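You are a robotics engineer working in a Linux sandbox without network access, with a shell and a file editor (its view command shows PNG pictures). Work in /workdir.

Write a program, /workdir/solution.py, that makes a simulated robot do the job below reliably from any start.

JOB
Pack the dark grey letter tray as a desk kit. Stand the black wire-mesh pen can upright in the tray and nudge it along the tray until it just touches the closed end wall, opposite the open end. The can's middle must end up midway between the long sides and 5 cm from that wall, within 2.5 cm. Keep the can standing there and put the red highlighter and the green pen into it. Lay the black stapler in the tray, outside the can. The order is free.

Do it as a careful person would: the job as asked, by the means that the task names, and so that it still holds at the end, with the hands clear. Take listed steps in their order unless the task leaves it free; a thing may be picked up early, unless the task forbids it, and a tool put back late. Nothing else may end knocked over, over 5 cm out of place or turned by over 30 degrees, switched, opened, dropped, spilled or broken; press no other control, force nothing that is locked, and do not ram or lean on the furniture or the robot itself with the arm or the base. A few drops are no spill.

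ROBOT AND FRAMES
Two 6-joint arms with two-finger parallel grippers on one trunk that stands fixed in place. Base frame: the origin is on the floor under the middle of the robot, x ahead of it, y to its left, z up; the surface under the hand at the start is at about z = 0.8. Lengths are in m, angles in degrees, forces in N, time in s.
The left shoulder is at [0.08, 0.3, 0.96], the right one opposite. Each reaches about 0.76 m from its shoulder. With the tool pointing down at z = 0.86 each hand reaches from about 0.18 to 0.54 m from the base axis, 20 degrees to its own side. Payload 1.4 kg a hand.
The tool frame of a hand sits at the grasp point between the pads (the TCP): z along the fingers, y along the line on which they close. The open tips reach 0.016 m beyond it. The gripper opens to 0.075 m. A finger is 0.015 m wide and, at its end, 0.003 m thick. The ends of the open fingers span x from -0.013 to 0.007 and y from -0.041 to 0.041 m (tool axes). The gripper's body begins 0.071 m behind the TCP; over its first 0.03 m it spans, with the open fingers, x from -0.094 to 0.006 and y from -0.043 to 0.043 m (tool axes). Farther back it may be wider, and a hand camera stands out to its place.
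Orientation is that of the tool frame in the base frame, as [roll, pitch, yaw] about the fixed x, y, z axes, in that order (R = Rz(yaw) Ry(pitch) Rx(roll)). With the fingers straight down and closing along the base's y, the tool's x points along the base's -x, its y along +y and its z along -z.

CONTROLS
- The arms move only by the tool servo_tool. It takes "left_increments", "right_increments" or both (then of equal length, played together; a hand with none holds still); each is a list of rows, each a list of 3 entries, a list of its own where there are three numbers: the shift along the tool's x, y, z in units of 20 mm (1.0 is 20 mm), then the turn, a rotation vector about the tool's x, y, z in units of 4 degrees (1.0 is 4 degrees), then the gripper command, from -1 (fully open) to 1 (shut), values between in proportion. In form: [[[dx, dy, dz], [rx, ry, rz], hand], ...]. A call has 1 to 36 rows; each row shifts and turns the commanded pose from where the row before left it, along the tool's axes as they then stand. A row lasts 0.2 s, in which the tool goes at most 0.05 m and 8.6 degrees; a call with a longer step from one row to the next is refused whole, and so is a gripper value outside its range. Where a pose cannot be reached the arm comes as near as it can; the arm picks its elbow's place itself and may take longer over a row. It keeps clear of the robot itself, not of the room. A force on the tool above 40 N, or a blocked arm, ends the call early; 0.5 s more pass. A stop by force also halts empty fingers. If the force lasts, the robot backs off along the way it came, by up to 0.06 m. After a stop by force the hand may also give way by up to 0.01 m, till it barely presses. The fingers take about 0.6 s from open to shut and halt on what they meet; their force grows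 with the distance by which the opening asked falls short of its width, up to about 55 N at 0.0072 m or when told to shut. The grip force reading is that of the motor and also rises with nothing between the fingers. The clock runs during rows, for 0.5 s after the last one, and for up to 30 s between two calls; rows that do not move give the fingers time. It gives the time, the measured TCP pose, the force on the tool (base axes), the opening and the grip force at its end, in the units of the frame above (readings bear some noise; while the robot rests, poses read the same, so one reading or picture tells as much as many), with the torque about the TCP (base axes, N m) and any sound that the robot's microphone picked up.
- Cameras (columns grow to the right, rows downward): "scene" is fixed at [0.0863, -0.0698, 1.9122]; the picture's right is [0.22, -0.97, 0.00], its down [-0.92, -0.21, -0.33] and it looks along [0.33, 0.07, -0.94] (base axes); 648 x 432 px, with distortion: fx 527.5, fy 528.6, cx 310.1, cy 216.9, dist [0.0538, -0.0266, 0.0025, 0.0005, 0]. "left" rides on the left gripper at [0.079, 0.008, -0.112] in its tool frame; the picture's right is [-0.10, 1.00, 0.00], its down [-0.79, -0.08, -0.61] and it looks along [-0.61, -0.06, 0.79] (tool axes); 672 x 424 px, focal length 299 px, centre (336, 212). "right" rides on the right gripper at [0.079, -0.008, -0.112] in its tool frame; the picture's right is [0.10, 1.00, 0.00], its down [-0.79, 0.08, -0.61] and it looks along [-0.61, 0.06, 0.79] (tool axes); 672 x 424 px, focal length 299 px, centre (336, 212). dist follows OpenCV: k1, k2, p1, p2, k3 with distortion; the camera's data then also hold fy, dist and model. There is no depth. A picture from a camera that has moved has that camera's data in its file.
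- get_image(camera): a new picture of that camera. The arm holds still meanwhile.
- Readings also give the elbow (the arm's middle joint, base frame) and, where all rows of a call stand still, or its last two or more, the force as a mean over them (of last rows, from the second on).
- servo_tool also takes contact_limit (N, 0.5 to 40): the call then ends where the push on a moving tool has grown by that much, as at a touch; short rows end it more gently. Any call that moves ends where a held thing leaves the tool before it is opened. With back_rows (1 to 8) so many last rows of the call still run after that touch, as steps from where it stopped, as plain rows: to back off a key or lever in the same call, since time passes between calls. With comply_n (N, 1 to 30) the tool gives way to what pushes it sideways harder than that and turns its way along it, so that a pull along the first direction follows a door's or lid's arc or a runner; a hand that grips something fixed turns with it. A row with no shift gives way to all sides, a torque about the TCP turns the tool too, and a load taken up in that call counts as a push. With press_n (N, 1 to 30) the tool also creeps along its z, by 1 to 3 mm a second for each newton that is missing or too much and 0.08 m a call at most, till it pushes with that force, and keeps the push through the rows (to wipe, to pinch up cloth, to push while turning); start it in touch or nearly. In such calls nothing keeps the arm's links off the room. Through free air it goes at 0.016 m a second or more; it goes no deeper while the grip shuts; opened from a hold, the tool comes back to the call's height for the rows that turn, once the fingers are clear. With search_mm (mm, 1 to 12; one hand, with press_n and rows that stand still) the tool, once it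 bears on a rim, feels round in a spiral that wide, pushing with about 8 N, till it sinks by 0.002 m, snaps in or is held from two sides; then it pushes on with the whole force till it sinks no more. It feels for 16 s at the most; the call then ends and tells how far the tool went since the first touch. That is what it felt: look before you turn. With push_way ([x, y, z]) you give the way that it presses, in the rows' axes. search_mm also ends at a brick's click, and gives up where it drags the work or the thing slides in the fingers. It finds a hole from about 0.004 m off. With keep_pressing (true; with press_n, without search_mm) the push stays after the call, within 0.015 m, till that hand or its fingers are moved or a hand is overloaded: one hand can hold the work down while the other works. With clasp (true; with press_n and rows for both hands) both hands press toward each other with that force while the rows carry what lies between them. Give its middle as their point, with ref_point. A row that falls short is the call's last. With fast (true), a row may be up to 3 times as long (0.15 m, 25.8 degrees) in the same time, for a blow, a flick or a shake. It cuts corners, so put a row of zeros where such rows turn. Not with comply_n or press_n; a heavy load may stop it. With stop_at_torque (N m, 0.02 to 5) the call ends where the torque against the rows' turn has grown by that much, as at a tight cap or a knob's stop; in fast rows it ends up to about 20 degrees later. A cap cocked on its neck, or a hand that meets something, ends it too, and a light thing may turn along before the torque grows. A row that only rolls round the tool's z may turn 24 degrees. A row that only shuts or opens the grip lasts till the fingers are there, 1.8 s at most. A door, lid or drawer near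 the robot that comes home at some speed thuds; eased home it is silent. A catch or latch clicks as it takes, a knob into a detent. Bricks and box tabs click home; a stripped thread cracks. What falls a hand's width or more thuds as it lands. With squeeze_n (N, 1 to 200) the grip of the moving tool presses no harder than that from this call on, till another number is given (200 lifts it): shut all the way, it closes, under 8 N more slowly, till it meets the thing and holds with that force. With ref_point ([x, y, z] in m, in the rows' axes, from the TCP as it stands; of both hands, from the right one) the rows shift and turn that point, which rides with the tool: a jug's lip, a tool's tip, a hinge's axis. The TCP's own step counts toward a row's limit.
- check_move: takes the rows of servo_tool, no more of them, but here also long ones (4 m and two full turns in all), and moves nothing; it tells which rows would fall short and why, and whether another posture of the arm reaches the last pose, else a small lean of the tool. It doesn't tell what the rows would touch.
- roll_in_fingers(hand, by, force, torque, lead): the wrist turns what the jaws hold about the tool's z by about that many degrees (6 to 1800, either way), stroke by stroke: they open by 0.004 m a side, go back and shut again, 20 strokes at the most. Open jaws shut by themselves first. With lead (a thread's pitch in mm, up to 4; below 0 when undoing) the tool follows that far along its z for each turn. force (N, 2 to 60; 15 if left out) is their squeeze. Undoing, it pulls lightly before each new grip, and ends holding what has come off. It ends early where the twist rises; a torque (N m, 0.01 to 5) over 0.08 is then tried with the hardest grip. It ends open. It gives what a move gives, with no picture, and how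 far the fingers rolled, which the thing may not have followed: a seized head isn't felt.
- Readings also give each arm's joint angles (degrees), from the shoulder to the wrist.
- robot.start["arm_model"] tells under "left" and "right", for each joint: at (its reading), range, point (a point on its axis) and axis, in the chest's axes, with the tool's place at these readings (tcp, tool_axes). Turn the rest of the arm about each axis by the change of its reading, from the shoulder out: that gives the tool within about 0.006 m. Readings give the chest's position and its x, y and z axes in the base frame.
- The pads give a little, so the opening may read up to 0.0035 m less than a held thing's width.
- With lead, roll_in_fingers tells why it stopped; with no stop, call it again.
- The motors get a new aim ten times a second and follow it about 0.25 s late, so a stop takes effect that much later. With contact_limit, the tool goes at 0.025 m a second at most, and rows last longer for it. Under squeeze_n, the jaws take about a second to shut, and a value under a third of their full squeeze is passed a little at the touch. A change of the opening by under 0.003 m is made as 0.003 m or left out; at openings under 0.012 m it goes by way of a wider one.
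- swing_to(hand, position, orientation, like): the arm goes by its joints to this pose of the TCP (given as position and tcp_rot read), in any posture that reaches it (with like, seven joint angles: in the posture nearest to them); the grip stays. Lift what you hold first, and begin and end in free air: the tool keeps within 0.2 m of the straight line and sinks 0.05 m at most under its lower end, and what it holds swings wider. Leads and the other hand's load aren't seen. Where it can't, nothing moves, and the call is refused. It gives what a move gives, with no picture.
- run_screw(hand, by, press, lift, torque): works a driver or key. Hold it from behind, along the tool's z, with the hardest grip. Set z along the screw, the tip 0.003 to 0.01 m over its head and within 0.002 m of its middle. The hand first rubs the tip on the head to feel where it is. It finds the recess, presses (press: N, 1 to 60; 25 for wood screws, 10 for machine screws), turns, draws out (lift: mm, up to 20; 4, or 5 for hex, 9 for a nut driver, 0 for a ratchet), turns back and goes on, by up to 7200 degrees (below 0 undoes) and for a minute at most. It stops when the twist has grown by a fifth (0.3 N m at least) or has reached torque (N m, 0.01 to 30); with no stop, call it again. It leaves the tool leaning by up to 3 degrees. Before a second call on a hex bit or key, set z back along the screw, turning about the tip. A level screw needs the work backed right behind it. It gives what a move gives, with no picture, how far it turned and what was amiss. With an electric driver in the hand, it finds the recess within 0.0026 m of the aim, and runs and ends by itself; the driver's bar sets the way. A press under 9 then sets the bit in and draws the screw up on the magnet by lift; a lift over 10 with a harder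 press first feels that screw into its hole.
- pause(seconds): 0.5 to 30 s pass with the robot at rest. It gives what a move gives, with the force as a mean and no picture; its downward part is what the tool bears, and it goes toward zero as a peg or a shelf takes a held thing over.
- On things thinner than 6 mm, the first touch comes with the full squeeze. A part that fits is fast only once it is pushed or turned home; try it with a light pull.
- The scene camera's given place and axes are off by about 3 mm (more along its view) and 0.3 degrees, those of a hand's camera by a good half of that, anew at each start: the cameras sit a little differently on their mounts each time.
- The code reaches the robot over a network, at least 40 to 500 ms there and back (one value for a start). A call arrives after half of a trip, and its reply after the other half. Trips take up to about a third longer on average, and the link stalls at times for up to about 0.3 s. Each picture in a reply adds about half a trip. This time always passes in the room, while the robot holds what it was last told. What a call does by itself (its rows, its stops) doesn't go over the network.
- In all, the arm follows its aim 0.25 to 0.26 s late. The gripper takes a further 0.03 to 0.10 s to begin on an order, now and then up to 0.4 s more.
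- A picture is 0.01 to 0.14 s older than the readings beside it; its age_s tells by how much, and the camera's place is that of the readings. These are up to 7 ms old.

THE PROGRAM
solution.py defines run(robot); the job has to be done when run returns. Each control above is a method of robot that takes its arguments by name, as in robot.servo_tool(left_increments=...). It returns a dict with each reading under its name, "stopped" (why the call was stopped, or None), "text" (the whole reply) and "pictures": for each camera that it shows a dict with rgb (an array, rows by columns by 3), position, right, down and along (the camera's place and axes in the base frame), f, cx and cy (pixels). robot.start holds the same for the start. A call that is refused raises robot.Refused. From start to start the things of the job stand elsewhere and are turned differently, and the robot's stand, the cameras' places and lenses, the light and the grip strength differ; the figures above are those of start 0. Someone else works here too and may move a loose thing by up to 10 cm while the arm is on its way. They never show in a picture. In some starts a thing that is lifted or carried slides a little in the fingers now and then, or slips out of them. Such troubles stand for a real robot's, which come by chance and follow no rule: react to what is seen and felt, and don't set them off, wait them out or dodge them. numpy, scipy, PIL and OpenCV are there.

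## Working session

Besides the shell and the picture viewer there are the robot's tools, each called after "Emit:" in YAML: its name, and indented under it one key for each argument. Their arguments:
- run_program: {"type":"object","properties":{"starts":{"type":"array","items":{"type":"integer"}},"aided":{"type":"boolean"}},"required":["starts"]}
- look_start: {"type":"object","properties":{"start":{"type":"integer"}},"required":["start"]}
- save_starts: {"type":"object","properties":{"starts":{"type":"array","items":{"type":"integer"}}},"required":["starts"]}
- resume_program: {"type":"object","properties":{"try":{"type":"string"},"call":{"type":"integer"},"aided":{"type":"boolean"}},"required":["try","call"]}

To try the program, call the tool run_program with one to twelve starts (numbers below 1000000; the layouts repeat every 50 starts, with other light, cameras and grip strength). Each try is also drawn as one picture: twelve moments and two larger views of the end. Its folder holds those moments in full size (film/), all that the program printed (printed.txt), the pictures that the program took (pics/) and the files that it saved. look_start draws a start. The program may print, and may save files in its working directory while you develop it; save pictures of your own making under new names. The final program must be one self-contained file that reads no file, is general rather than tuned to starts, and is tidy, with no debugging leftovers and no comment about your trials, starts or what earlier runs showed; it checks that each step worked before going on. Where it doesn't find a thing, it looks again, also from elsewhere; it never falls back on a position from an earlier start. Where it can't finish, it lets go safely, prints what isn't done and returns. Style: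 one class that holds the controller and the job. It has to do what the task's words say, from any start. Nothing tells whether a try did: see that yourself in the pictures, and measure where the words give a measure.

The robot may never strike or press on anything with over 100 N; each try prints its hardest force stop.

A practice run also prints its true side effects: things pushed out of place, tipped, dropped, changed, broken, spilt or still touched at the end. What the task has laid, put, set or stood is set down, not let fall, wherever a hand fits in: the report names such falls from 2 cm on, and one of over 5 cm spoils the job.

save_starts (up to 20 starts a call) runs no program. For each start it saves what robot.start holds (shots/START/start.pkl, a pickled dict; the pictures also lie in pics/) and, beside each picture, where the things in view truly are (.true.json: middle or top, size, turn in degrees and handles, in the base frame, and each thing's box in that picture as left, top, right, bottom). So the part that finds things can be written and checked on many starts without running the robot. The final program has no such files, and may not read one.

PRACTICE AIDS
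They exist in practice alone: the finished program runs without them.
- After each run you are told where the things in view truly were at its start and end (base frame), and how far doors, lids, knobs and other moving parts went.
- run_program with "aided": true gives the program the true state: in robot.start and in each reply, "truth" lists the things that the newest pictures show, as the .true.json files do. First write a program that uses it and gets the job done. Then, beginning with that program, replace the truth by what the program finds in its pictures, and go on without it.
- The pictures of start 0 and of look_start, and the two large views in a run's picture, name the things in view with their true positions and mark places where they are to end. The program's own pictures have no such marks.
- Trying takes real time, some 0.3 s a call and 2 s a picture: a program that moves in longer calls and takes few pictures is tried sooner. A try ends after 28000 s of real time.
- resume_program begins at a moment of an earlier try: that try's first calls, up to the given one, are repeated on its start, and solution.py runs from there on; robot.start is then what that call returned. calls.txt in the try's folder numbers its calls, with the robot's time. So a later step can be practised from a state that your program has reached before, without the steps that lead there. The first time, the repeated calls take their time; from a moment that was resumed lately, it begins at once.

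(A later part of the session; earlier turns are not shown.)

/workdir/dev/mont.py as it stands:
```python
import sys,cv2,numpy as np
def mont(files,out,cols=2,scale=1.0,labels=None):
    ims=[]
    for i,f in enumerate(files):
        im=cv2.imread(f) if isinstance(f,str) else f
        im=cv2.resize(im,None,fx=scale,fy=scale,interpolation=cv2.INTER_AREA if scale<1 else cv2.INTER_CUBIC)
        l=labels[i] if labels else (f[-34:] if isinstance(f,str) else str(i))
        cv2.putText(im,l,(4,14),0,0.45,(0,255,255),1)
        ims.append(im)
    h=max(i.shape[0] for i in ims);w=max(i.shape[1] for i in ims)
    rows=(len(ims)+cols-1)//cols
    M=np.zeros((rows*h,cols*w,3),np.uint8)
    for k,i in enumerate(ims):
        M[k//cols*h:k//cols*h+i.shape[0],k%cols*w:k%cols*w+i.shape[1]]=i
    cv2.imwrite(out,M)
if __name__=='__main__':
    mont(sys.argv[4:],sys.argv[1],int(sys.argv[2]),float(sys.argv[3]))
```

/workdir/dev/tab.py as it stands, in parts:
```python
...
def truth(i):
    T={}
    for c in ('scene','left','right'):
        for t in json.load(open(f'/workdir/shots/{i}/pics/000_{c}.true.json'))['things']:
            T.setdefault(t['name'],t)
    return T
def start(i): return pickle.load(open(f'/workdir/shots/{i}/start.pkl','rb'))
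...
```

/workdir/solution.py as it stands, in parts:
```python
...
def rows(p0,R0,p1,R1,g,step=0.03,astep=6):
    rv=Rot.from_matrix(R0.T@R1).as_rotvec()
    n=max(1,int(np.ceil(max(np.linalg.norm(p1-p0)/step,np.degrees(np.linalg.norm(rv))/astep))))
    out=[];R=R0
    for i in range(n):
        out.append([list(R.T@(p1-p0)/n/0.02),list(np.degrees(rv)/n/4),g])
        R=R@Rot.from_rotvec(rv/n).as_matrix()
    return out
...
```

Emit:
run_program:
  starts: [0]
  aided: true

```text
start 0: the program ran to its end; ended at 33 s after 29 calls; force stops 0; side effects: none; picture: runs/003_start0/film.png
truly, at the start (base frame, m): pen pot middle [0.582, -0.201, 0.849], turned -36.0 degrees; letter tray top [0.591, 0.176, 0.804], turned -12.0 degrees; highlighter middle [0.441, -0.14, 0.808], turned 132.0 degrees; pen middle [0.335, 0.024, 0.805], turned -98.0 degrees; stapler middle [0.351, 0.199, 0.816], turned -66.0 degrees; folded cleaning cloth middle [0.398, -0.378, 0.803], its own corners [[0.316, -0.301, 0.801], [0.316, -0.308, 0.803], [0.32, -0.308, 0.804], [0.327, -0.304, 0.805]], 27% lying open; stapler arm middle [0.352, 0.198, 0.841], turned to -0.0 degrees (shut 0.0, open 9.0); sponge middle [0.57, -0.4, 0.816]; top letter tray middle [0.591, 0.176, 0.835], turned -12.0 degrees; keyboard middle [0.455, 0.614, 0.813], turned -88.0 degrees; blood counter control key middle [0.588, 0.535, 1.025], slid to -0.0 (shut 0.0, open 0.002); blood counter clean key middle [0.588, 0.535, 1.06], slid to -0.0 (shut 0.0, open 0.002); tube rocker power switch middle [0.631, -0.555, 0.821], turned to -12.0 degrees (shut -12.0, open 12.0); tube rocker middle [0.72, -0.45, 0.852], turned -90.0 degrees; tube rocker cradle middle [0.73, -0.45, 0.894], turned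 to 0.0 degrees (shut -22.0, open 22.0); blood counter tube drawer middle [0.608, 0.61, 0.902], slid to 0.0 (shut 0.0, open 0.11)
truly, at the end (base frame, m): pen pot middle [0.582, -0.201, 0.849], turned -36.0 degrees; letter tray top [0.591, 0.176, 0.804], turned -12.0 degrees; highlighter middle [0.441, -0.14, 0.808], turned 132.0 degrees; pen middle [0.335, 0.024, 0.805], turned -98.0 degrees; stapler middle [0.351, 0.199, 0.816], turned -66.0 degrees; top letter tray middle [0.591, 0.176, 0.835], turned -12.0 degrees; stapler arm middle [0.352, 0.198, 0.841], turned to -0.0 degrees (shut 0.0, open 9.0); folded cleaning cloth middle [0.398, -0.378, 0.803], its own corners [[0.316, -0.301, 0.801], [0.316, -0.308, 0.803], [0.32, -0.308, 0.804], [0.327, -0.304, 0.805]], 27% lying open; sponge middle [0.57, -0.4, 0.816]
truly, parts that move: stapler arm turns from 0 (shut) to 9 (open) degrees: -0 at the start, -0 to -0 on the way, -0 at the end; blood counter control key slides from 0 (shut) to 2 (open) mm: -0 at the start, -0 to -0 on the way, -0 at the end; blood counter clean key slides from 0 (shut) to 2 (open) mm: -0 at the start, -0 to -0 on the way, -0 at the end; tube rocker power switch turns from -12 (shut) to 12 (open) degrees: -12 at the start, -12 to -12 on the way, -12 at the end; tube rocker cradle turns from -22 (shut) to 22 (open) degrees: 0 at the start, 0 to 0 on the way, 0 at the end; blood counter tube drawer slides from 0 (shut) to 110 (open) mm: 0 at the start, 0 to 0 on the way, 0 at the end; blood counter count key slides from 0 (shut) to 2 (open) mm: -0 at the start, -0 to -0 on the way, -0 at the end; blood counter lyse feed arm turns from 0 (shut) to 90 (open) degrees: -0 at the start, -0 to -0 on the way, -0 at the end
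 5.0 None [] 1.8
right hand would fall short: row 1, 2, 3 (row 1: joint 4 at its end (1 is at the shoulder); short by 0.146 m and 0.0 degrees; no clear posture reaches the last pose from here)
right err [-0.0581 -0.0432  0.0234] [ 0.3 -0.6 -5.9] [5.4, 36.8, 0.0, 54.9, 87.6, 89.8, 0.3] [-6.3, -1.7, -3.0] 6.6 None [] 1.85
taken
right err [-0.0566 -0.0427  0.0182] [ 0.   0.4 -5.7] [5.6, 17.5, 0.0, 98.3, 44.6, 90.0, 0.3] [7.8, 0.7, 1.1] 8.6 None [] 1.95
right err [-0.0491 -0.0369  0.0235] [ 0.1 -0.6 -5.7] [20.2, 28.7, 0.0, 85.8, 64.8, 90.1, 1.9] [-6.7, -2.4, -1.5] 11.1 None [] 2.02
right err [-0.0477 -0.048  -0.0087] [ 0.3 -0.9 -7.7] [23.8, 34.1, 0.0, 57.3, 87.7, 90.2, 1.5] [5.5, 1.8, 2.7] 13.1 None [] 1.8
right err [-0.0337 -0.055  -0.0052] [ 0.5 -0.6 -7. ] [33.3, 40.4, 0.0, 55.5, 63.3, 91.8, 4.9] [-6.4, -5.8, -2.7] 14.9 None [] 1.84
right err [-0.0583 -0.0404 -0.0126] [-0.1 -0.7 -7.3] [10.9, 16.9, 0.0, 83.3, 79.1, 90.3, 3.2] [4.6, 2.1, 0.6] 18.1 None [] 2.63
left err [ 0.0006 -0.0003 -0.0009] [0.  0.3 0.2] [18.6, 21.0, 0.0, 93.6, 65.7, 89.9, -1.3] [-1.5, 0.8, -0.8] 19.9 None [] 1.93
left err [0.0006 0.0017 0.0013] [-0.2 -0.1  0.2] [39.6, 38.7, 0.0, 75.3, 65.9, 89.9, -0.3] [-6.8, 5.7, -2.8] 22.3 None [] 2.17
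left err [-0.0191 -0.0282 -0.0238] [-0.2 -0.7 -3.8] [19.6, 39.1, 0.0, 52.6, 87.5, 90.0, -4.2] [0.6, -1.8, 0.9] 24.9 None [] 2.4
left err [-0.0177 -0.0451 -0.0248] [ 0.3 -0.3 -4.3] [12.9, 38.0, 0.0, 65.9, 35.8, 89.3, -1.3] [9.7, -1.7, 2.5] 27.1 None [] 2.38
left err [-0.0304 -0.0378 -0.0306] [ 0.3  0.7 -4.5] [32.6, 26.9, 0.0, 85.0, 18.9, 92.4, 2.1] [2.3, -1.8, -0.2] 29.7 None [] 2.47
right err [-0.048  -0.0457 -0.0112] [ 0.1  0.  -6.9] [24.5, 13.7, 0.0, 87.0, 59.4, 92.0, 6.0] [1.1, -0.5, 1.5] 31.3 None [] 1.62
time: 31.3
left_position: [0.5194, 0.0119, 0.9695]
left_tcp_rot: [-179.9, 49.2, 150.6]
left_contact_force: [4.3, -2.5, 0.9]
left_torque: [0.01, 0.06, -0.03]
left_opening: 0.0749
left_finger_force: 0.0
left_joint angles: [32.6, 26.9, 0.0, 85.1, 18.9, 92.4, 2.1]
left_elbow: [0.1772, 0.2251, 1.195]
right_position: [0.402, -0.1457, 0.9888]
right_tcp_rot: [179.9, 20.0, -161.9]
right_contact_force: [1.1, -0.5, 1.5]
right_torque: [-0.02, 0.11, 0.08]
right_opening: 0.038
right_finger_force: 0.1
right_joint angles: [24.5, 13.7, 0.0, 87.0, 59.4, 92.0, 6.0]
right_elbow: [0.1349, -0.2658, 1.2161]
right joints allow a turn about the tool's z of: [110.0, -130.0]
chest position: [0.0001, 0.0001, 0.96]
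chest axes: [[1.0, 0.0, 0.0], [0.0, 1.0, 0.0], [0.0, 0.0, 1.0]]
```

```bash
cd /workdir && ls -R runs/003_start0 | head -80; head -c 3500 runs/003_start0/printed.txt; head -c 1200 runs/003_start0/calls.txt
```

```text
runs/003_start0:
calls.txt
film
film.png
pics
printed.txt
solution.py

runs/003_start0/film:
00_0s.png
01_5s.png
02_5s.png
03_9s.png
04_15s.png
05_16s.png
06_16s.png
07_22s.png
08_27s.png
09_32s.png
10_32s.png
11_33s.png

runs/003_start0/pics:
000_left.json
000_left.png
000_right.json
000_right.png
000_scene.json
000_scene.png
008_right.json
008_right.png
010_right.json
010_right.png
011_scene.json
011_scene.png
013_right.json
013_right.png
017_right.json
017_right.png
018_scene.json
018_scene.png
021_left.json
021_left.png
024_left.json
024_left.png
027_left.json
027_left.png
031_left.json
031_left.png
032_right.json
032_right.png
033_scene.json
033_scene.png
dict_keys(['stopped', 'text', 'time', 'left_position', 'left_tcp_rot', 'left_contact_force', 'left_torque', 'left_opening', 'left_finger_force', 'left_joint angles', 'left_elbow', 'right_position', 'right_tcp_rot', 'right_contact_force', 'right_torque', 'right_opening', 'right_finger_force', 'right_joint angles', 'right_elbow', 'chest position', 'chest axes', 'truth', 'pictures', 'arm_model'])
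['Refused', '__class__', '__copy__', '__deepcopy__', '__delattr__', '__dict__', '__dir__', '__doc__', '__eq__', '__firstlineno__', '__format__', '__ge__', '__getattr__', '__getattribute__', '__getstate__', '__gt__', '__hash__', '__init__', '__init_subclass__', '__le__', '__lt__', '__module__', '__ne__', '__new__', '__reduce__', '__reduce_ex__', '__repr__', '__setattr__', '__sizeof__', '__static_attributes__', '__str__', '__subclasshook__', '__weakref__', '_answer', '_n', 'start']
right err [-0.0008  0.0008 -0.0013] [0.3 0.2 0.3] [0.4, 24.6, 0.0, 70.3, 85.3, 89.7, 0.1] [-4.3, -0.3, -2.1] 1.5 None [] 1.95
time: 1.5
left_position: [0.3964, 0.3034, 0.8847]
left_tcp_rot: [179.7, -0.2, -179.9]
left_contact_force: [0.3, 0.9, -0.4]
left_torque: [0.0, 0.02, 0.02]
left_opening: 0.0749
left_finger_force: 0.1
left_joint angles: [-0.4, 26.8, 0.0, 93.3, 60.1, 90.3, -0.2]
left_elbow: [0.1991, 0.301, 1.1959]
right_position: [0.3942, -0.2972, 0.9987]
right_tcp_rot: [179.7, -0.2, -179.7]
right_contact_force: [-4.3, -0.3, -2.1]
right_torque: [0.05, -0.08, 0.06]
right_opening: 0.0749
right_finger_force: 0.1
right_joint angles: [0.4, 24.6, 0.0, 70.3, 85.3, 89.7, 0.1]
right_elbow: [0.19, -0.2989, 1.2]
right joints allow a turn about the tool's z of: [120.0, -120.0]
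chest position: [0.0001, 0.0001, 0.96]
chest axes: [[1.0, 0.0, 0.0], [0.0, 1.0, 0.0], [0.0, 0.0, 1.0]]
right err [-0.0006  0.0008 -0.0012] [0.3 0.1 0.3] [0.4, 24.6, 0.0, 70.3, 85.2, 89.7, 0.1] [-1.9, -0.7, -1.0] 2.4 None [] 0.94
right err [-0.0006  0.0008 -0.0012] [0.3 0.1 0.3] [0.4, 24.6, 0.0, 70.3, 85.2, 89.7, 0.1] [-2.0, -0.4, -2.2] 3.4 None [] 0.96
left err [-0.0006 -0.0004 -0.0054] [0.2 0.9 0.1] [-0.3, 25.4, 0.0, 70.2, 85.3, 90.2, -0.2] [-5.3, 0.6, -3.9] 5.0 None [] 1.8
right hand would fall short: row 1, 2, 3 (row 1: joint 4 at its end (1 is at the shoulder); short by 0.146 m and 0.0 degrees; no clear posture reaches the last pose from here)
right err [-0.0581 -0.0432  0.0234] [ 0.3 -0.6 -5.9] [5.4, 36.8, 0.0, 54.9, 87.6, 89.8, 0.3] [-6.3, -1.7, -3.0] 6.6 None [] 1.85
taken
right err [-0.0566 -0.0427  0.0182] [ 0.   0.4 -5.7] [5.6, 17.5, 0.0, 98.3, 44.6, 90.0, 0.3] [7.8, 0.7, 1.1] 8.6 None [] 1.95
right err [-0.0491 -0.0369  0.0235] [ 0.1 -0.6 -5.7] [20.2, 28.7, 0.0, 85.8, 64.8, 90.1, 1.9] [-6.7, -2.4, -1.5] 11.1 None [] 2.02
right err [-0.0477 -0.048  -0.0087] [ 0.3 -0.9 -7.7] [23.8, 34.1, 0.0, 57.3, 87.7, 90.2, 1.5] [5.5, 1.8, 2.7] 13.1 None [] 1.8
right err [-0.0337 -0.055  -0.0052] [ 0.5 -0.6 -7. ] [33.3, 40.4, 0.0, 55.5, 63.3, 91.8, 4.9] [-6.4, -5.8, -2.7] 14.9 None [] 1.84
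right err [-0.0583 -0.0404 -0.0126] [-0.1 -0.7 -7.3] [10.9, 16.9, 0.0, 83.3, 79.1, 90.3, 3.2] [4.6, 2.1, 0.6] 18.1 None [] 2.63
left err [ 0.0006 -0.0003 -0.0009] [0.  0.3 0.2] [18.6, 21.0, 0.0, 93.6, 65.7, 89.9, -1.3] [-1.5, 0.8, -0.8] 19.9 None [] 1.93
left err [0.0006 0.0017 0.0013] [-0.2 -0.1  0.2] [39.6, 38.7, 0.0, 75.3, 65.9, 89.9, -0.3] [-6.8, 5.7, -2.8] 22.3 None [] 2.17
left err [-0.0191 -0.0282 -0.0238] [-0.2 -0.7 -3.8] [19.6, 39.1, 0.0, 52.6, 87.5, 90.0, -4.2] [0.6, -1.8, 0.9] 24.9 None [] 2.4
left err [-0.0177 -0.041 1.5 s servo_tool
2 2.4 s servo_tool
3 3.4 s servo_tool
4 5.0 s servo_tool
5 5.2 s check_move
6 6.6 s servo_tool
7 6.9 s get_image
8 8.6 s servo_tool
9 8.9 s get_image
10 9.2 s get_image
11 11.1 s servo_tool
12 11.3 s get_image
13 13.1 s servo_tool
14 14.9 s servo_tool
15 15.2 s get_image
16 15.6 s get_image
17 18.1 s servo_tool
18 19.9 s servo_tool
19 20.2 s get_image
20 22.3 s servo_tool
21 22.6 s get_image
22 24.9 s servo_tool
23 27.1 s servo_tool
24 27.4 s get_image
25 29.7 s servo_tool
26 31.3 s servo_tool
27 31.6 s get_image
28 32.0 s get_image
29 32.5 s get_image
```

```bash
cd /workdir && P=runs/003_start0/pics; python3 dev/mont.py v/a.png 3 1 $P/008_right.png $P/010_right.png $P/011_scene.png $P/013_right.png $P/017_right.png $P/018_scene.png $P/021_left.png $P/024_left.png $P/027_left.png $P/031_left.png $P/032_right.png $P/033_scene.png
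```

```text
(no output)
```

View /workdir/v/a.png

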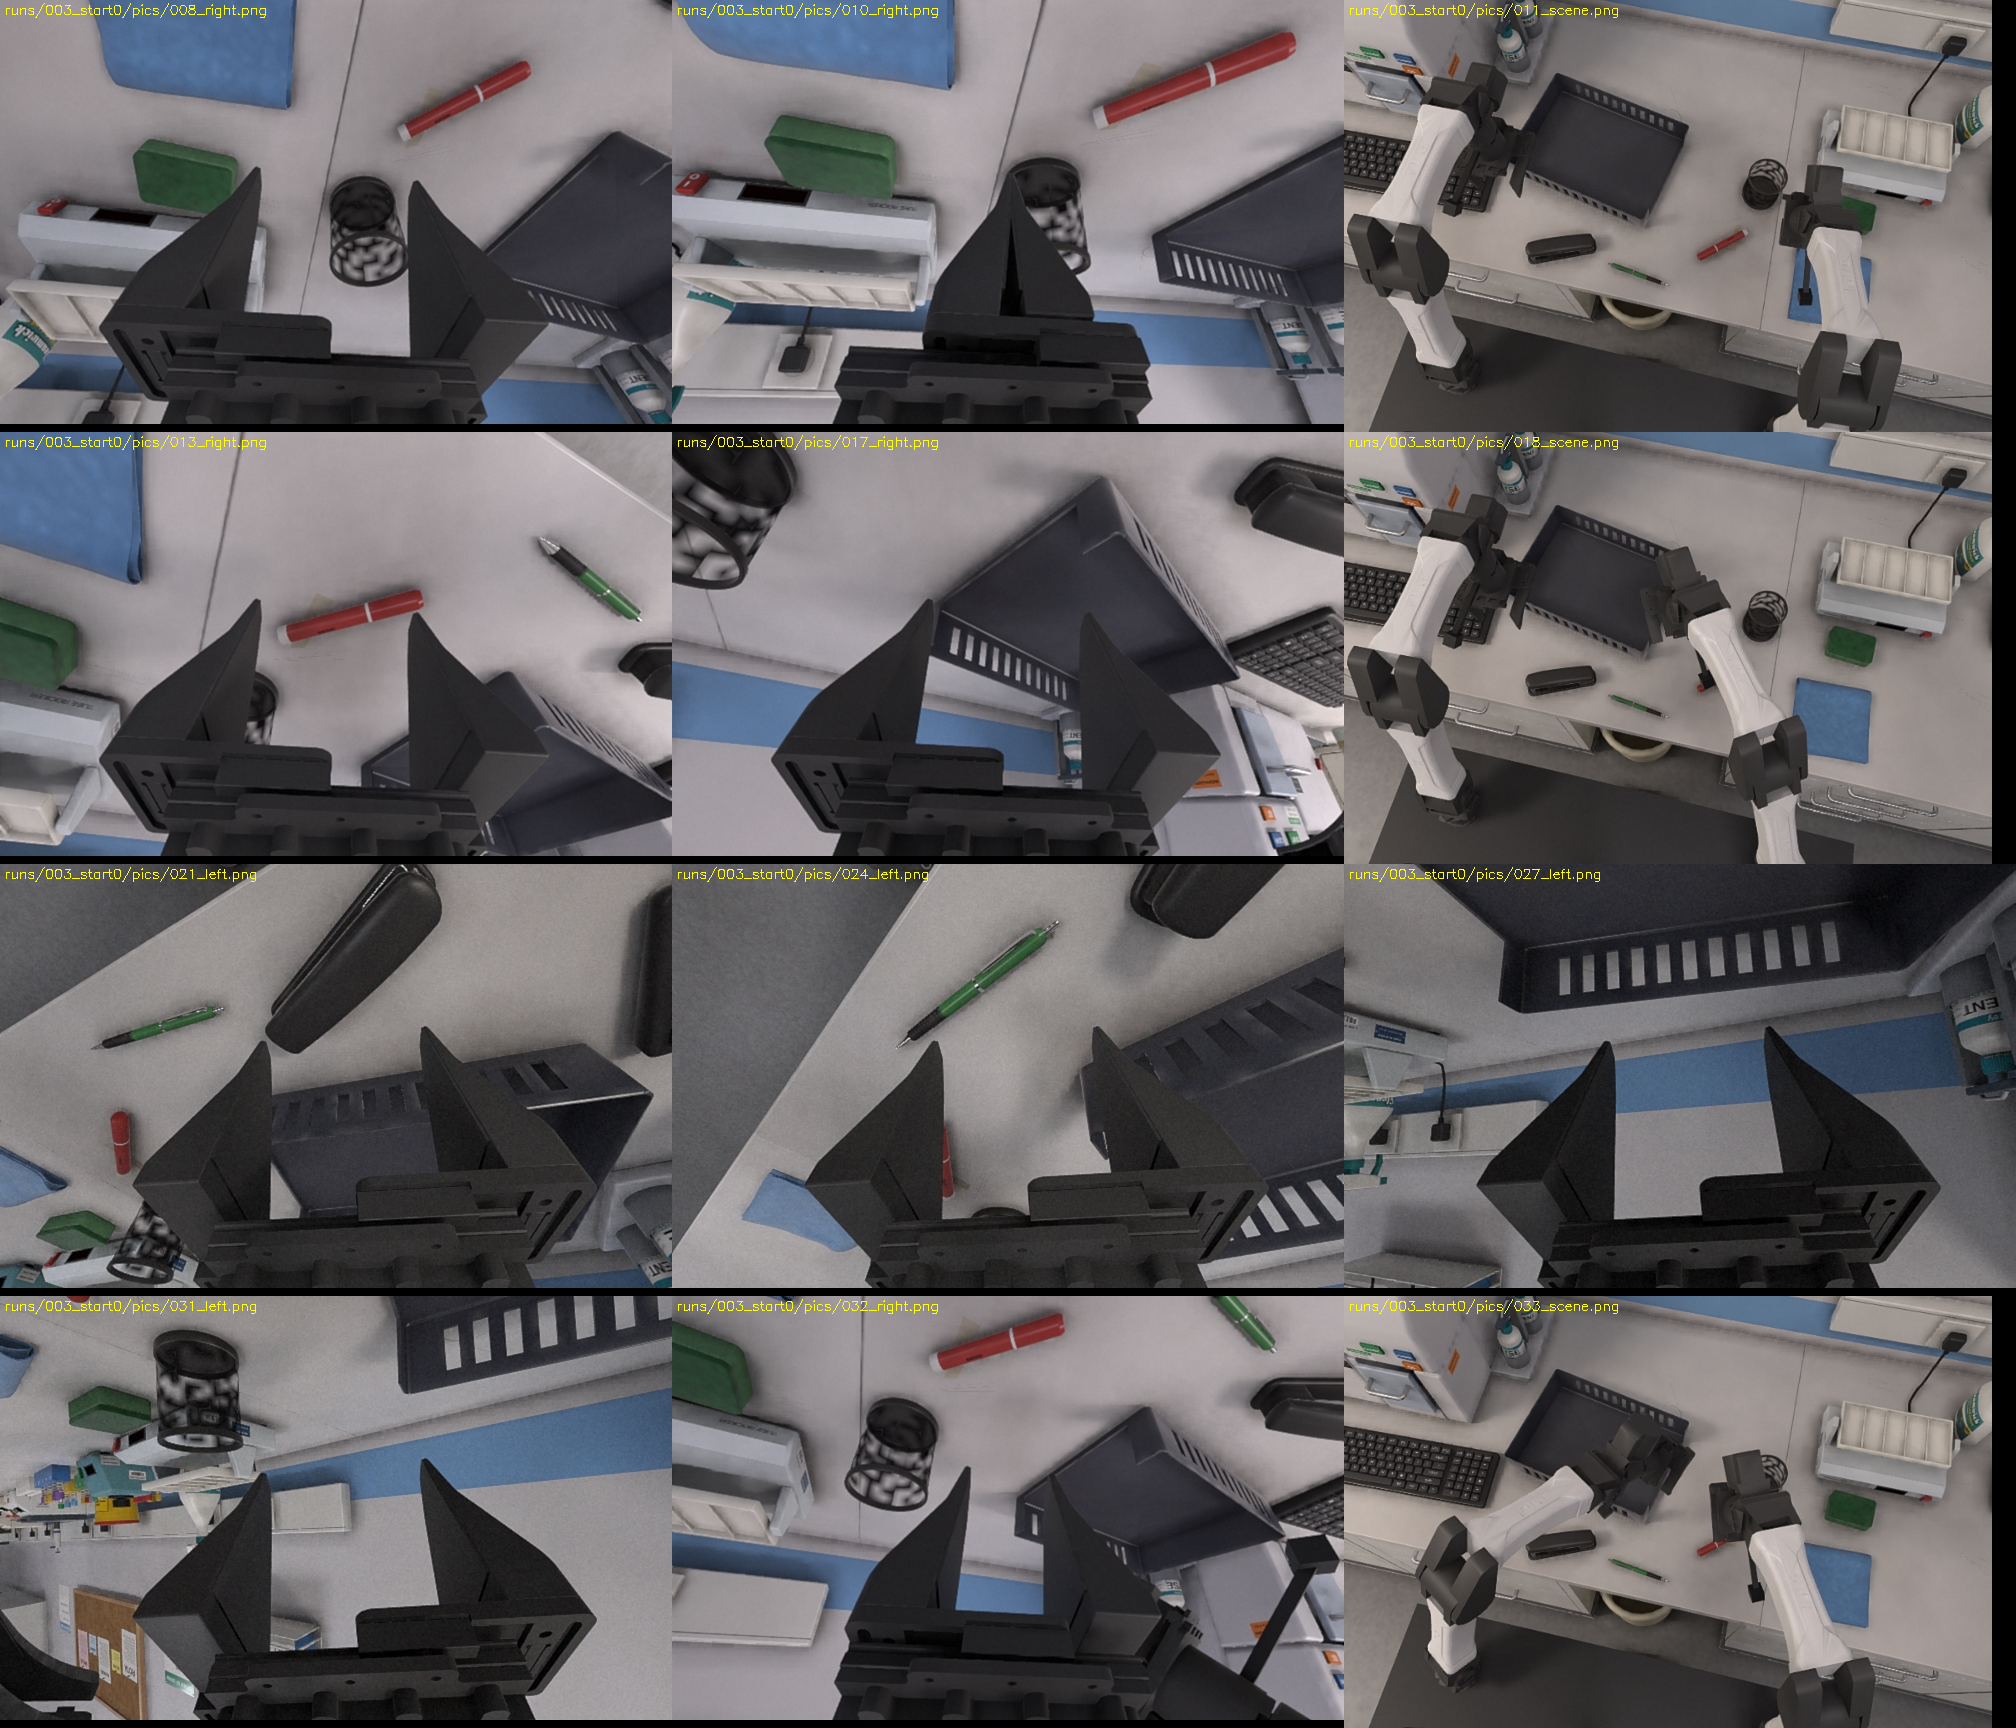

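View /workdir/runs/003_start0/film.png

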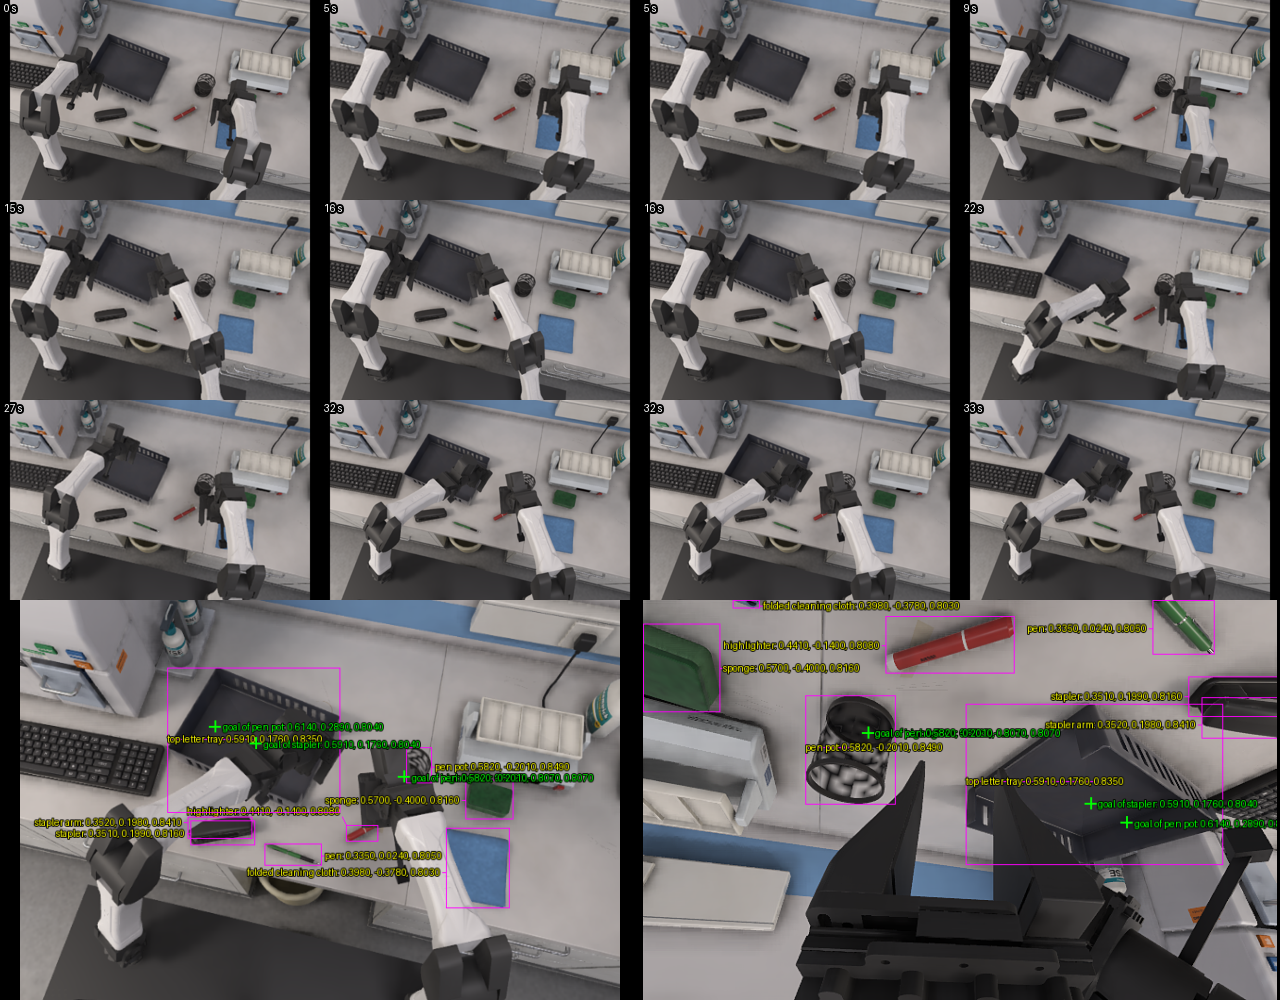

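```bash
cd /workdir && cat > dev/geo.py <<'E'
import json,cv2,numpy as np
def loadpic(path):
    d=json.load(open(path.replace('.png','.json')))
    for k in ('position','right','down','along'): d[k]=np.array(d[k])
    d['rgb']=cv2.imread(path)[:,:,::-1].copy()
    return d
def proj(c,P):
    P=np.asarray(P,float)-c['position']
    z=P@c['along'];x=P@c['right']/z;y=P@c['down']/z
    if 'dist' in c:
        k1,k2,p1,p2,k3=c['dist'];r=x*x+y*y;s=1+k1*r+k2*r*r+k3*r**3
        x,y=x*s+2*p1*x*y+p2*(r+2*x*x),y*s+p1*(r+2*y*y)+2*p2*x*y
    return np.stack([c['f']*x+c['cx'],c.get('fy',c['f'])*y+c['cy']],-1)
def place(P,x,y,yaw,z=0.8):
    a=np.radians(yaw);R=np.array([[np.cos(a),-np.sin(a),0],[np.sin(a),np.cos(a),0],[0,0,1]])
    return np.asarray(P,float)@R.T+[x,y,z]
def zoom(c,centre,half,k,gamma=0.6):
    u,v=int(centre[0]-half),int(centre[1]-half)
    M=np.array([[k,0,-u*k+(k-1)/2],[0,k,-v*k+(k-1)/2]],float)
    im=cv2.warpAffine(c['rgb'][:,:,::-1],M,(2*half*k,2*half*k),flags=cv2.INTER_CUBIC)
    im=(255*(im/255.)**gamma).astype(np.uint8)
    return im,(lambda uv:(np.asarray(uv)-[u,v])*k+(k-1)/2)
def line(im,pts,col=(0,255,0),closed=False):
    cv2.polylines(im,[np.round(np.asarray(pts)*16).astype(np.int32)],closed,col,1,cv2.LINE_AA,4)
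E
cat > dev/z1.py <<'E'
import sys;sys.path.insert(0,'dev')
from geo import *;from tab import *;from mont import mont
ims=[]
for i in (1,34,17,11):
    c=start(i)['pictures']['scene'];T=truth(i);t=T['top letter tray']
    im,f=zoom(c,proj(c,t['centre']),135,3)
    for z,col in((0,(0,255,0)),(0.07,(0,0,255))):
        for p in f(proj(c,place([[-.125,-.17,z],[.125,-.17,z],[.125,.17,z],[-.125,.17,z]],*t['centre'][:2],t['yaw']))):
            cv2.circle(im,tuple(int(round(a)) for a in p),2,col,-1)
    ims.append(im)
mont(ims,'v/a.png',2)
E
python3 dev/z1.py
```

```text
(no output)
```

View /workdir/v/a.png

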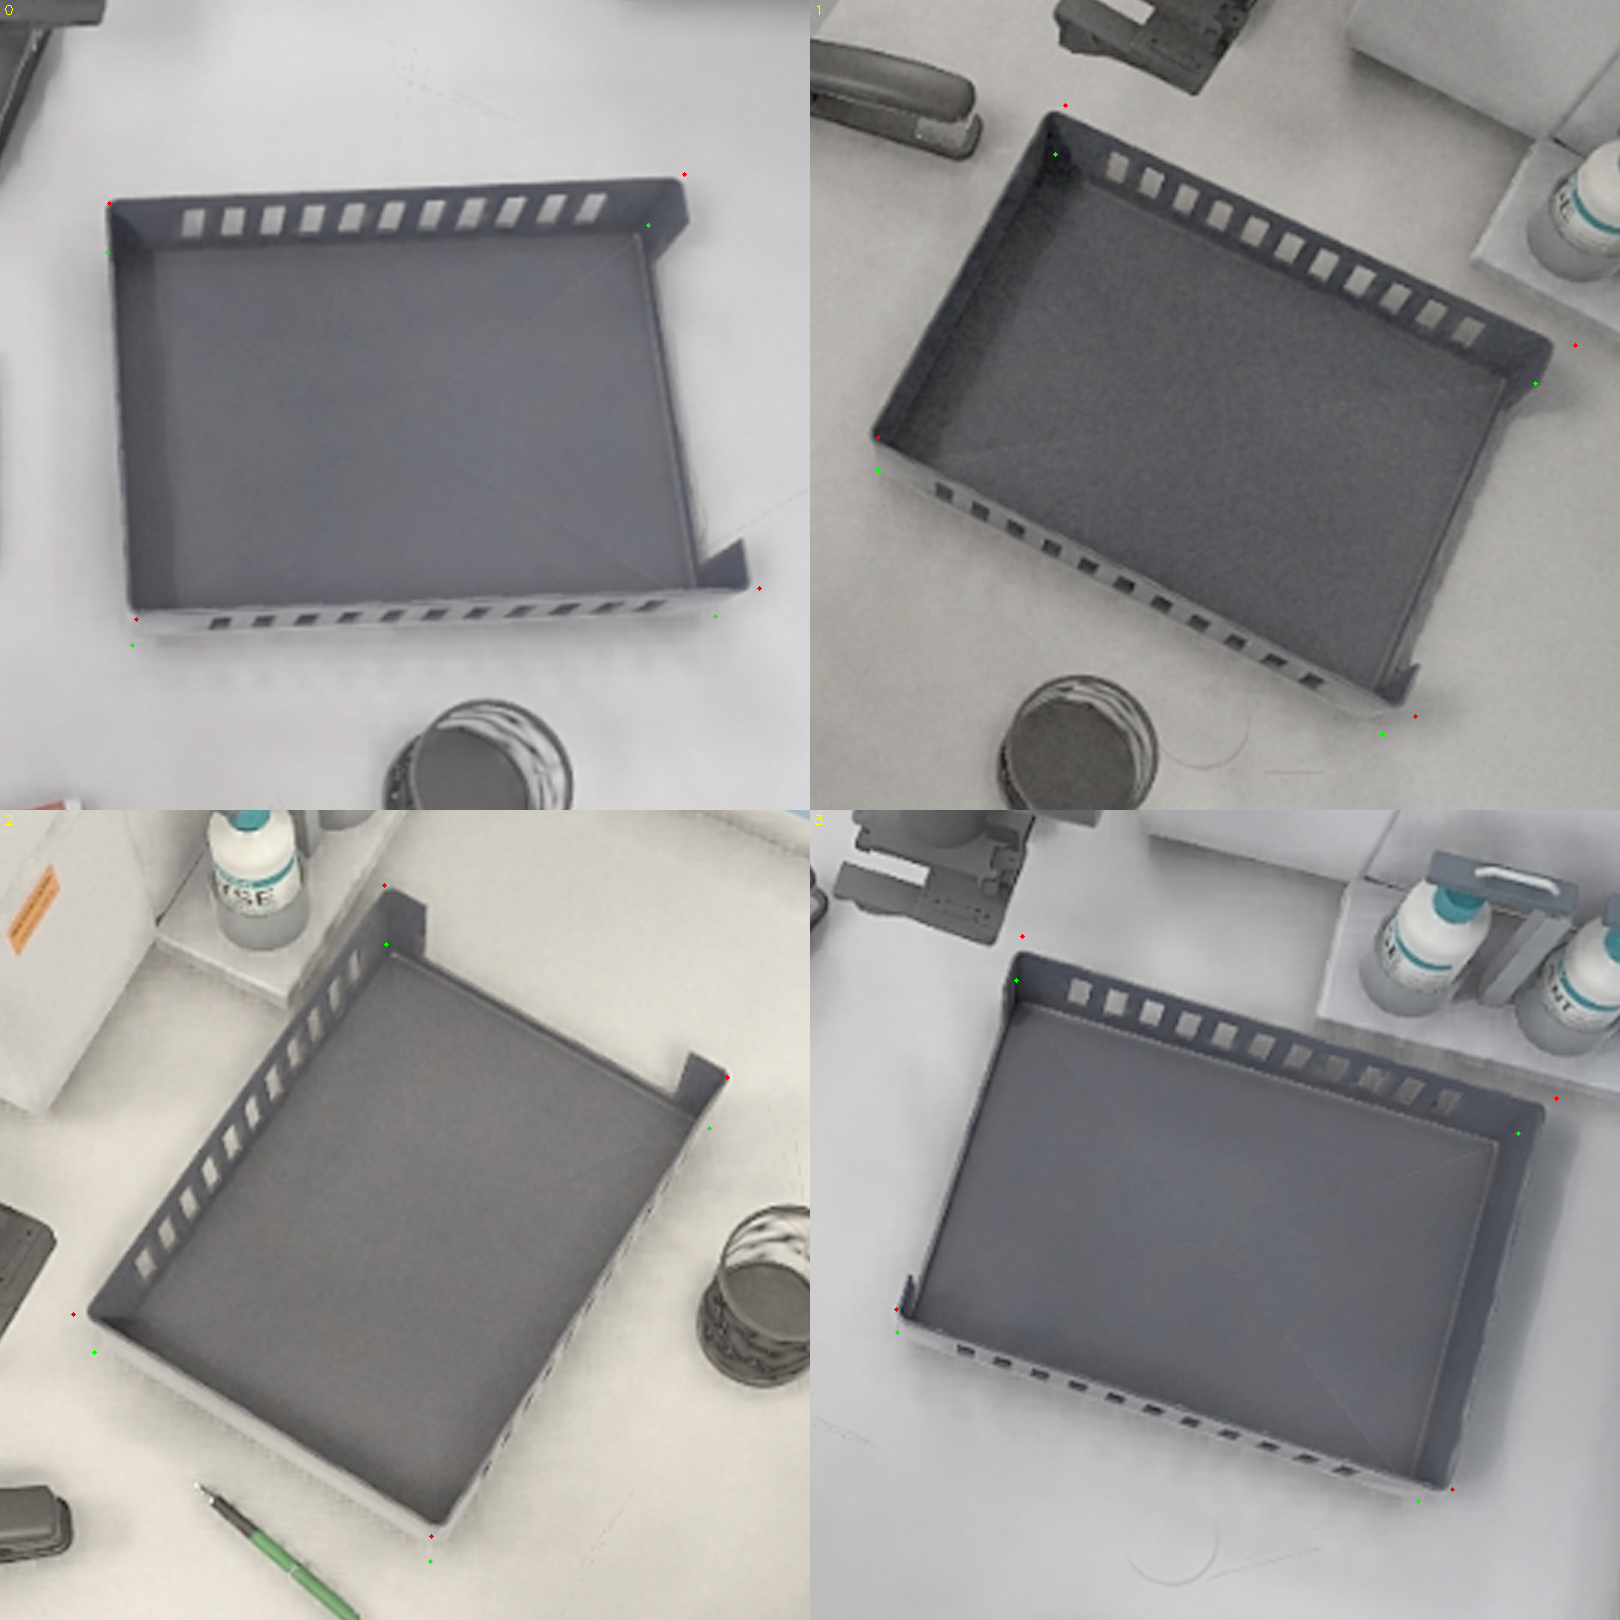

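```bash
cd /workdir && cat > dev/base.py <<'E'
import numpy as np, time, cv2
from scipy.spatial.transform import Rotation as Rot
UP=np.array([0,0,1.])
def turn(axis,deg):
    return Rot.from_rotvec(np.multiply.outer(np.radians(deg),np.asarray(axis,float))).as_matrix()
def attitude(heading,tilt,roll=0.):
    return turn(UP,heading)@turn([0,-1,0],tilt)@np.diag([-1.,1,-1])@turn(UP,roll)
class Base:
    def __init__(s,robot):
        s.robot=robot; s.state=robot.start
        m=robot.start['arm_model']['left']; P=np.array(m['point']); A=np.array(m['tool_axes']).T
        s.upper=np.linalg.norm(P[3]-P[2]); s.fore=np.linalg.norm(P[4]-P[3])
        s.root={h:np.array(robot.start['chest position'])+np.array(robot.start['arm_model'][h]['point'][0])*[1,1,0] for h in('left','right')}
        s.aim={h:s.pose(h) for h in ('left','right')}
        s.grip={'left':-1.,'right':-1.}
    def pose(s,h):
        return np.array(s.state[h+'_position']), Rot.from_euler('xyz',s.state[h+'_tcp_rot'],degrees=True).as_matrix()
    def ik(s,h,p,R):
        w=p+R@np.array([-0.0445,0,-0.166])-s.root[h]
        az=np.arctan2(w[...,1],w[...,0]); c,n=np.cos(az),np.sin(az)
        z=R[...,:,2]
        zr=z[...,0]*c+z[...,1]*n; zt=-z[...,0]*n+z[...,1]*c
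        phi=np.arctan2(zr,-z[...,2]); psi=np.arcsin(np.clip(zt,-1,1))
        back=-np.stack([np.cos(phi)*c,np.cos(phi)*n,np.sin(phi)],-1)
        roll=np.arctan2(-(back*R[...,:,1]).sum(-1),(back*R[...,:,0]).sum(-1))
        r=np.hypot(w[...,0],w[...,1])-0.02-0.0741*np.sin(phi); hh=w[...,2]+0.0741*np.cos(phi)
        d=np.hypot(r,hh)
        el=np.arccos(np.clip((d*d-s.upper**2-s.fore**2)/(2*s.upper*s.fore),-1,1))
        sh=np.arctan2(r,hh)-np.arctan2(s.fore*np.sin(el),s.upper+s.fore*np.cos(el))
        wr=np.pi-phi-sh-el-np.radians(13.8)
        return np.degrees(np.stack([az,sh,el+np.radians(13.8),wr,psi,roll],-1))
    def fk(s,h,q):
        az,sh,el,wr,psi,roll=q
        phi=180-sh-el-wr
        R=turn(UP,az)@turn([0,-1,0],phi)@turn([1,0,0],psi)@np.diag([-1.,1,-1])@turn(UP,roll)
        a,b,f=np.radians([sh,sh+el-13.8,phi])
        r=0.02+s.upper*np.sin(a)+s.fore*np.sin(b)+0.0741*np.sin(f); z=s.upper*np.cos(a)+s.fore*np.cos(b)-0.0741*np.cos(f)
        w=s.root[h]+[r*np.cos(np.radians(az)),r*np.sin(np.radians(az)),z]
        return w-R@np.array([-0.0445,0,-0.166]),R
    def play(s,h,poses,g=None,**k):
        if g is not None: s.grip[h]=g
        for i in range(0,len(poses),36):
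            p0,R0=s.aim[h];rows=[]
            for p,R in poses[i:i+36]:
                rows.append([list(R0.T@(p-p0)/0.02),list(np.degrees(Rot.from_matrix(R0.T@R).as_rotvec())/4),s.grip[h]]);p0,R0=p,R
            s.state=s.robot.servo_tool(**{h+'_increments':rows},**k)
            s.aim[h]=(p0,R0)
            p,R=s.pose(h)
            r=s.state
            print(h,'at',np.round(p,4),'err',np.round((p-p0)*1000,1),np.round(np.degrees(Rot.from_matrix(R@R0.T).as_rotvec()),1),'F',r[h+'_contact_force'],'open',r[h+'_opening'],r[h+'_finger_force'],r['time'],r['stopped'])
            if r['stopped']:
                s.aim[h]=(p,R); print(r['text'][:400]); return False
        return True
    def line(s,h,p1,R1=None,g=None,step=0.025,astep=5,**k):
        p0,R0=s.aim[h]; p1=np.array(p1,float); R1=R0 if R1 is None else R1
        rv=Rot.from_matrix(R0.T@R1).as_rotvec()
        n=max(1,int(np.ceil(max(np.linalg.norm(p1-p0)/step,np.degrees(np.linalg.norm(rv))/astep))))
        return s.play(h,[(p0+(p1-p0)*i/n,R0@Rot.from_rotvec(rv*i/n).as_matrix()) for i in range(1,n+1)],g,**k)
    def swing(s,h,p1,R1,g=None):
        q0=s.ik(h,*s.aim[h]);q1=s.ik(h,np.array(p1,float),R1)
        print('q',np.round(q1))
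        n=max(2,int(np.abs(q1-q0).max()/3)+1)
        while True:
            P=[s.fk(h,q0+(q1-q0)*i/n) for i in range(n+1)]
            if all(np.linalg.norm(a[0]-b[0])<0.04 and Rot.from_matrix(a[1].T@b[1]).magnitude()<np.radians(7.5) for a,b in zip(P,P[1:])):break
            n+=2
        return s.play(h,P[1:],g)
    def look(s,c):
        s.state=s.robot.get_image(camera=c); return s.state['pictures'][c]
E
cat > dev/t.py <<'E'
import sys;sys.path.insert(0,'dev')
from base import *;from tab import *
class R: pass
for i in (0,5):
    r=R();r.start=start(i);b=Base(r);print(b.upper,b.fore,b.root)
    for h in('left','right'):
        q=b.ik(h,*b.pose(h));print(q.round(2),r.start[h+'_joint angles'],b.fk(h,q)[0]-b.pose(h)[0],np.abs(b.fk(h,q)[1]-b.pose(h)[1]).max())
for h,p,e in(('left',[0.5194, 0.0119, 0.9695],[-179.9, 49.2, 150.6]),('right',[0.402, -0.1457, 0.9888],[179.9, 20.0, -161.9])):
    print(b.ik(h,np.array(p),Rot.from_euler('xyz',e,degrees=True).as_matrix()).round(1))
q=np.array([20,30,80,20,25,-50.]);print(b.ik('left',*b.fk('left',q)))
E
python3 dev/t.py
cat > dev/e1.py <<'E'
def run(robot):
    s=Base(robot)
    s.line('left',[0.36,0.3,0.98]); s.line('right',[0.36,-0.3,0.98])
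    s.swing('left',*s.fk('left',[20,-20,110,60,0,0]))
    s.swing('right',[0.68,-0.2,1.3],attitude(0,90,0)); s.look('scene')
    s.line('right',[0.68,-0.2,1.3],g=1);s.line('right',[0.68,-0.2,1.3],g=1); s.look('scene')
    s.swing('right',[0.68,-0.2,1.3],attitude(0,90,90),g=-1); s.look('scene')
    s.swing('right',[0.68,-0.2,1.3],attitude(0,90,-90),g=-1); s.look('scene')
    s.swing('right',[0.55,-0.12,1.05],attitude(0,70,0),g=-1)
    s.swing('left',[0.42,0.08,1.05],attitude(-75,52,0),g=-1); s.look('left');s.look('scene')
    s.swing('right',[0.55,-0.15,1.05],attitude(0,70,90),g=-1); s.look('left')
    s.swing('right',[0.55,-0.15,1.05],attitude(0,70,-90),g=-1); s.look('left')
    s.swing('right',[0.55,-0.15,1.05],attitude(0,70,-90),g=1); s.look('left')
E
cat dev/base.py dev/e1.py > solution.py
```

```text
0.26399367416663605 0.25227261048318345 {'left': array([0.0601, 0.3001, 0.96  ]), 'right': array([ 0.0601, -0.2999,  0.96  ])}
[ 0.35 26.91 93.17 60.11  0.3   0.25] [-0.4, 26.8, 0.0, 93.3, 60.1, 90.3, -0.2] [-1.66533454e-16  0.00000000e+00  0.00000000e+00] 2.970713952610282e-16
[ 0.2  26.91 93.34 60.26  0.5  -0.4 ] [0.3, 26.8, 0.0, 93.3, 60.3, 89.6, -0.4] [ 0.00000000e+00  0.00000000e+00 -1.11022302e-16] 5.551115123125783e-16
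0.26403562259664887 0.25222380934400307 {'left': array([0.0599, 0.3   , 0.9602]), 'right': array([ 0.0599, -0.3   ,  0.9602])}
[ 0.25 26.81 93.03 60.06 -0.4   0.25] [-0.3, 26.6, 0.0, 93.1, 60.1, 89.6, -0.3] [0.00000000e+00 0.00000000e+00 1.11022302e-16] 3.3306690738754696e-16
[-0.17 26.88 93.23 59.68 -0.4  -0.27] [-0.2, 26.7, 0.0, 93.3, 59.8, 90.4, -0.3] [-5.55111512e-17  0.00000000e+00  0.00000000e+00] 2.220446049250313e-16
[-32.6  27.   84.8  19.    2.3  -2.1]
[24.5 13.9 86.9 59.3 -2.1  6. ]
[ 20.  30.  80.  20.  25. -50.]
```

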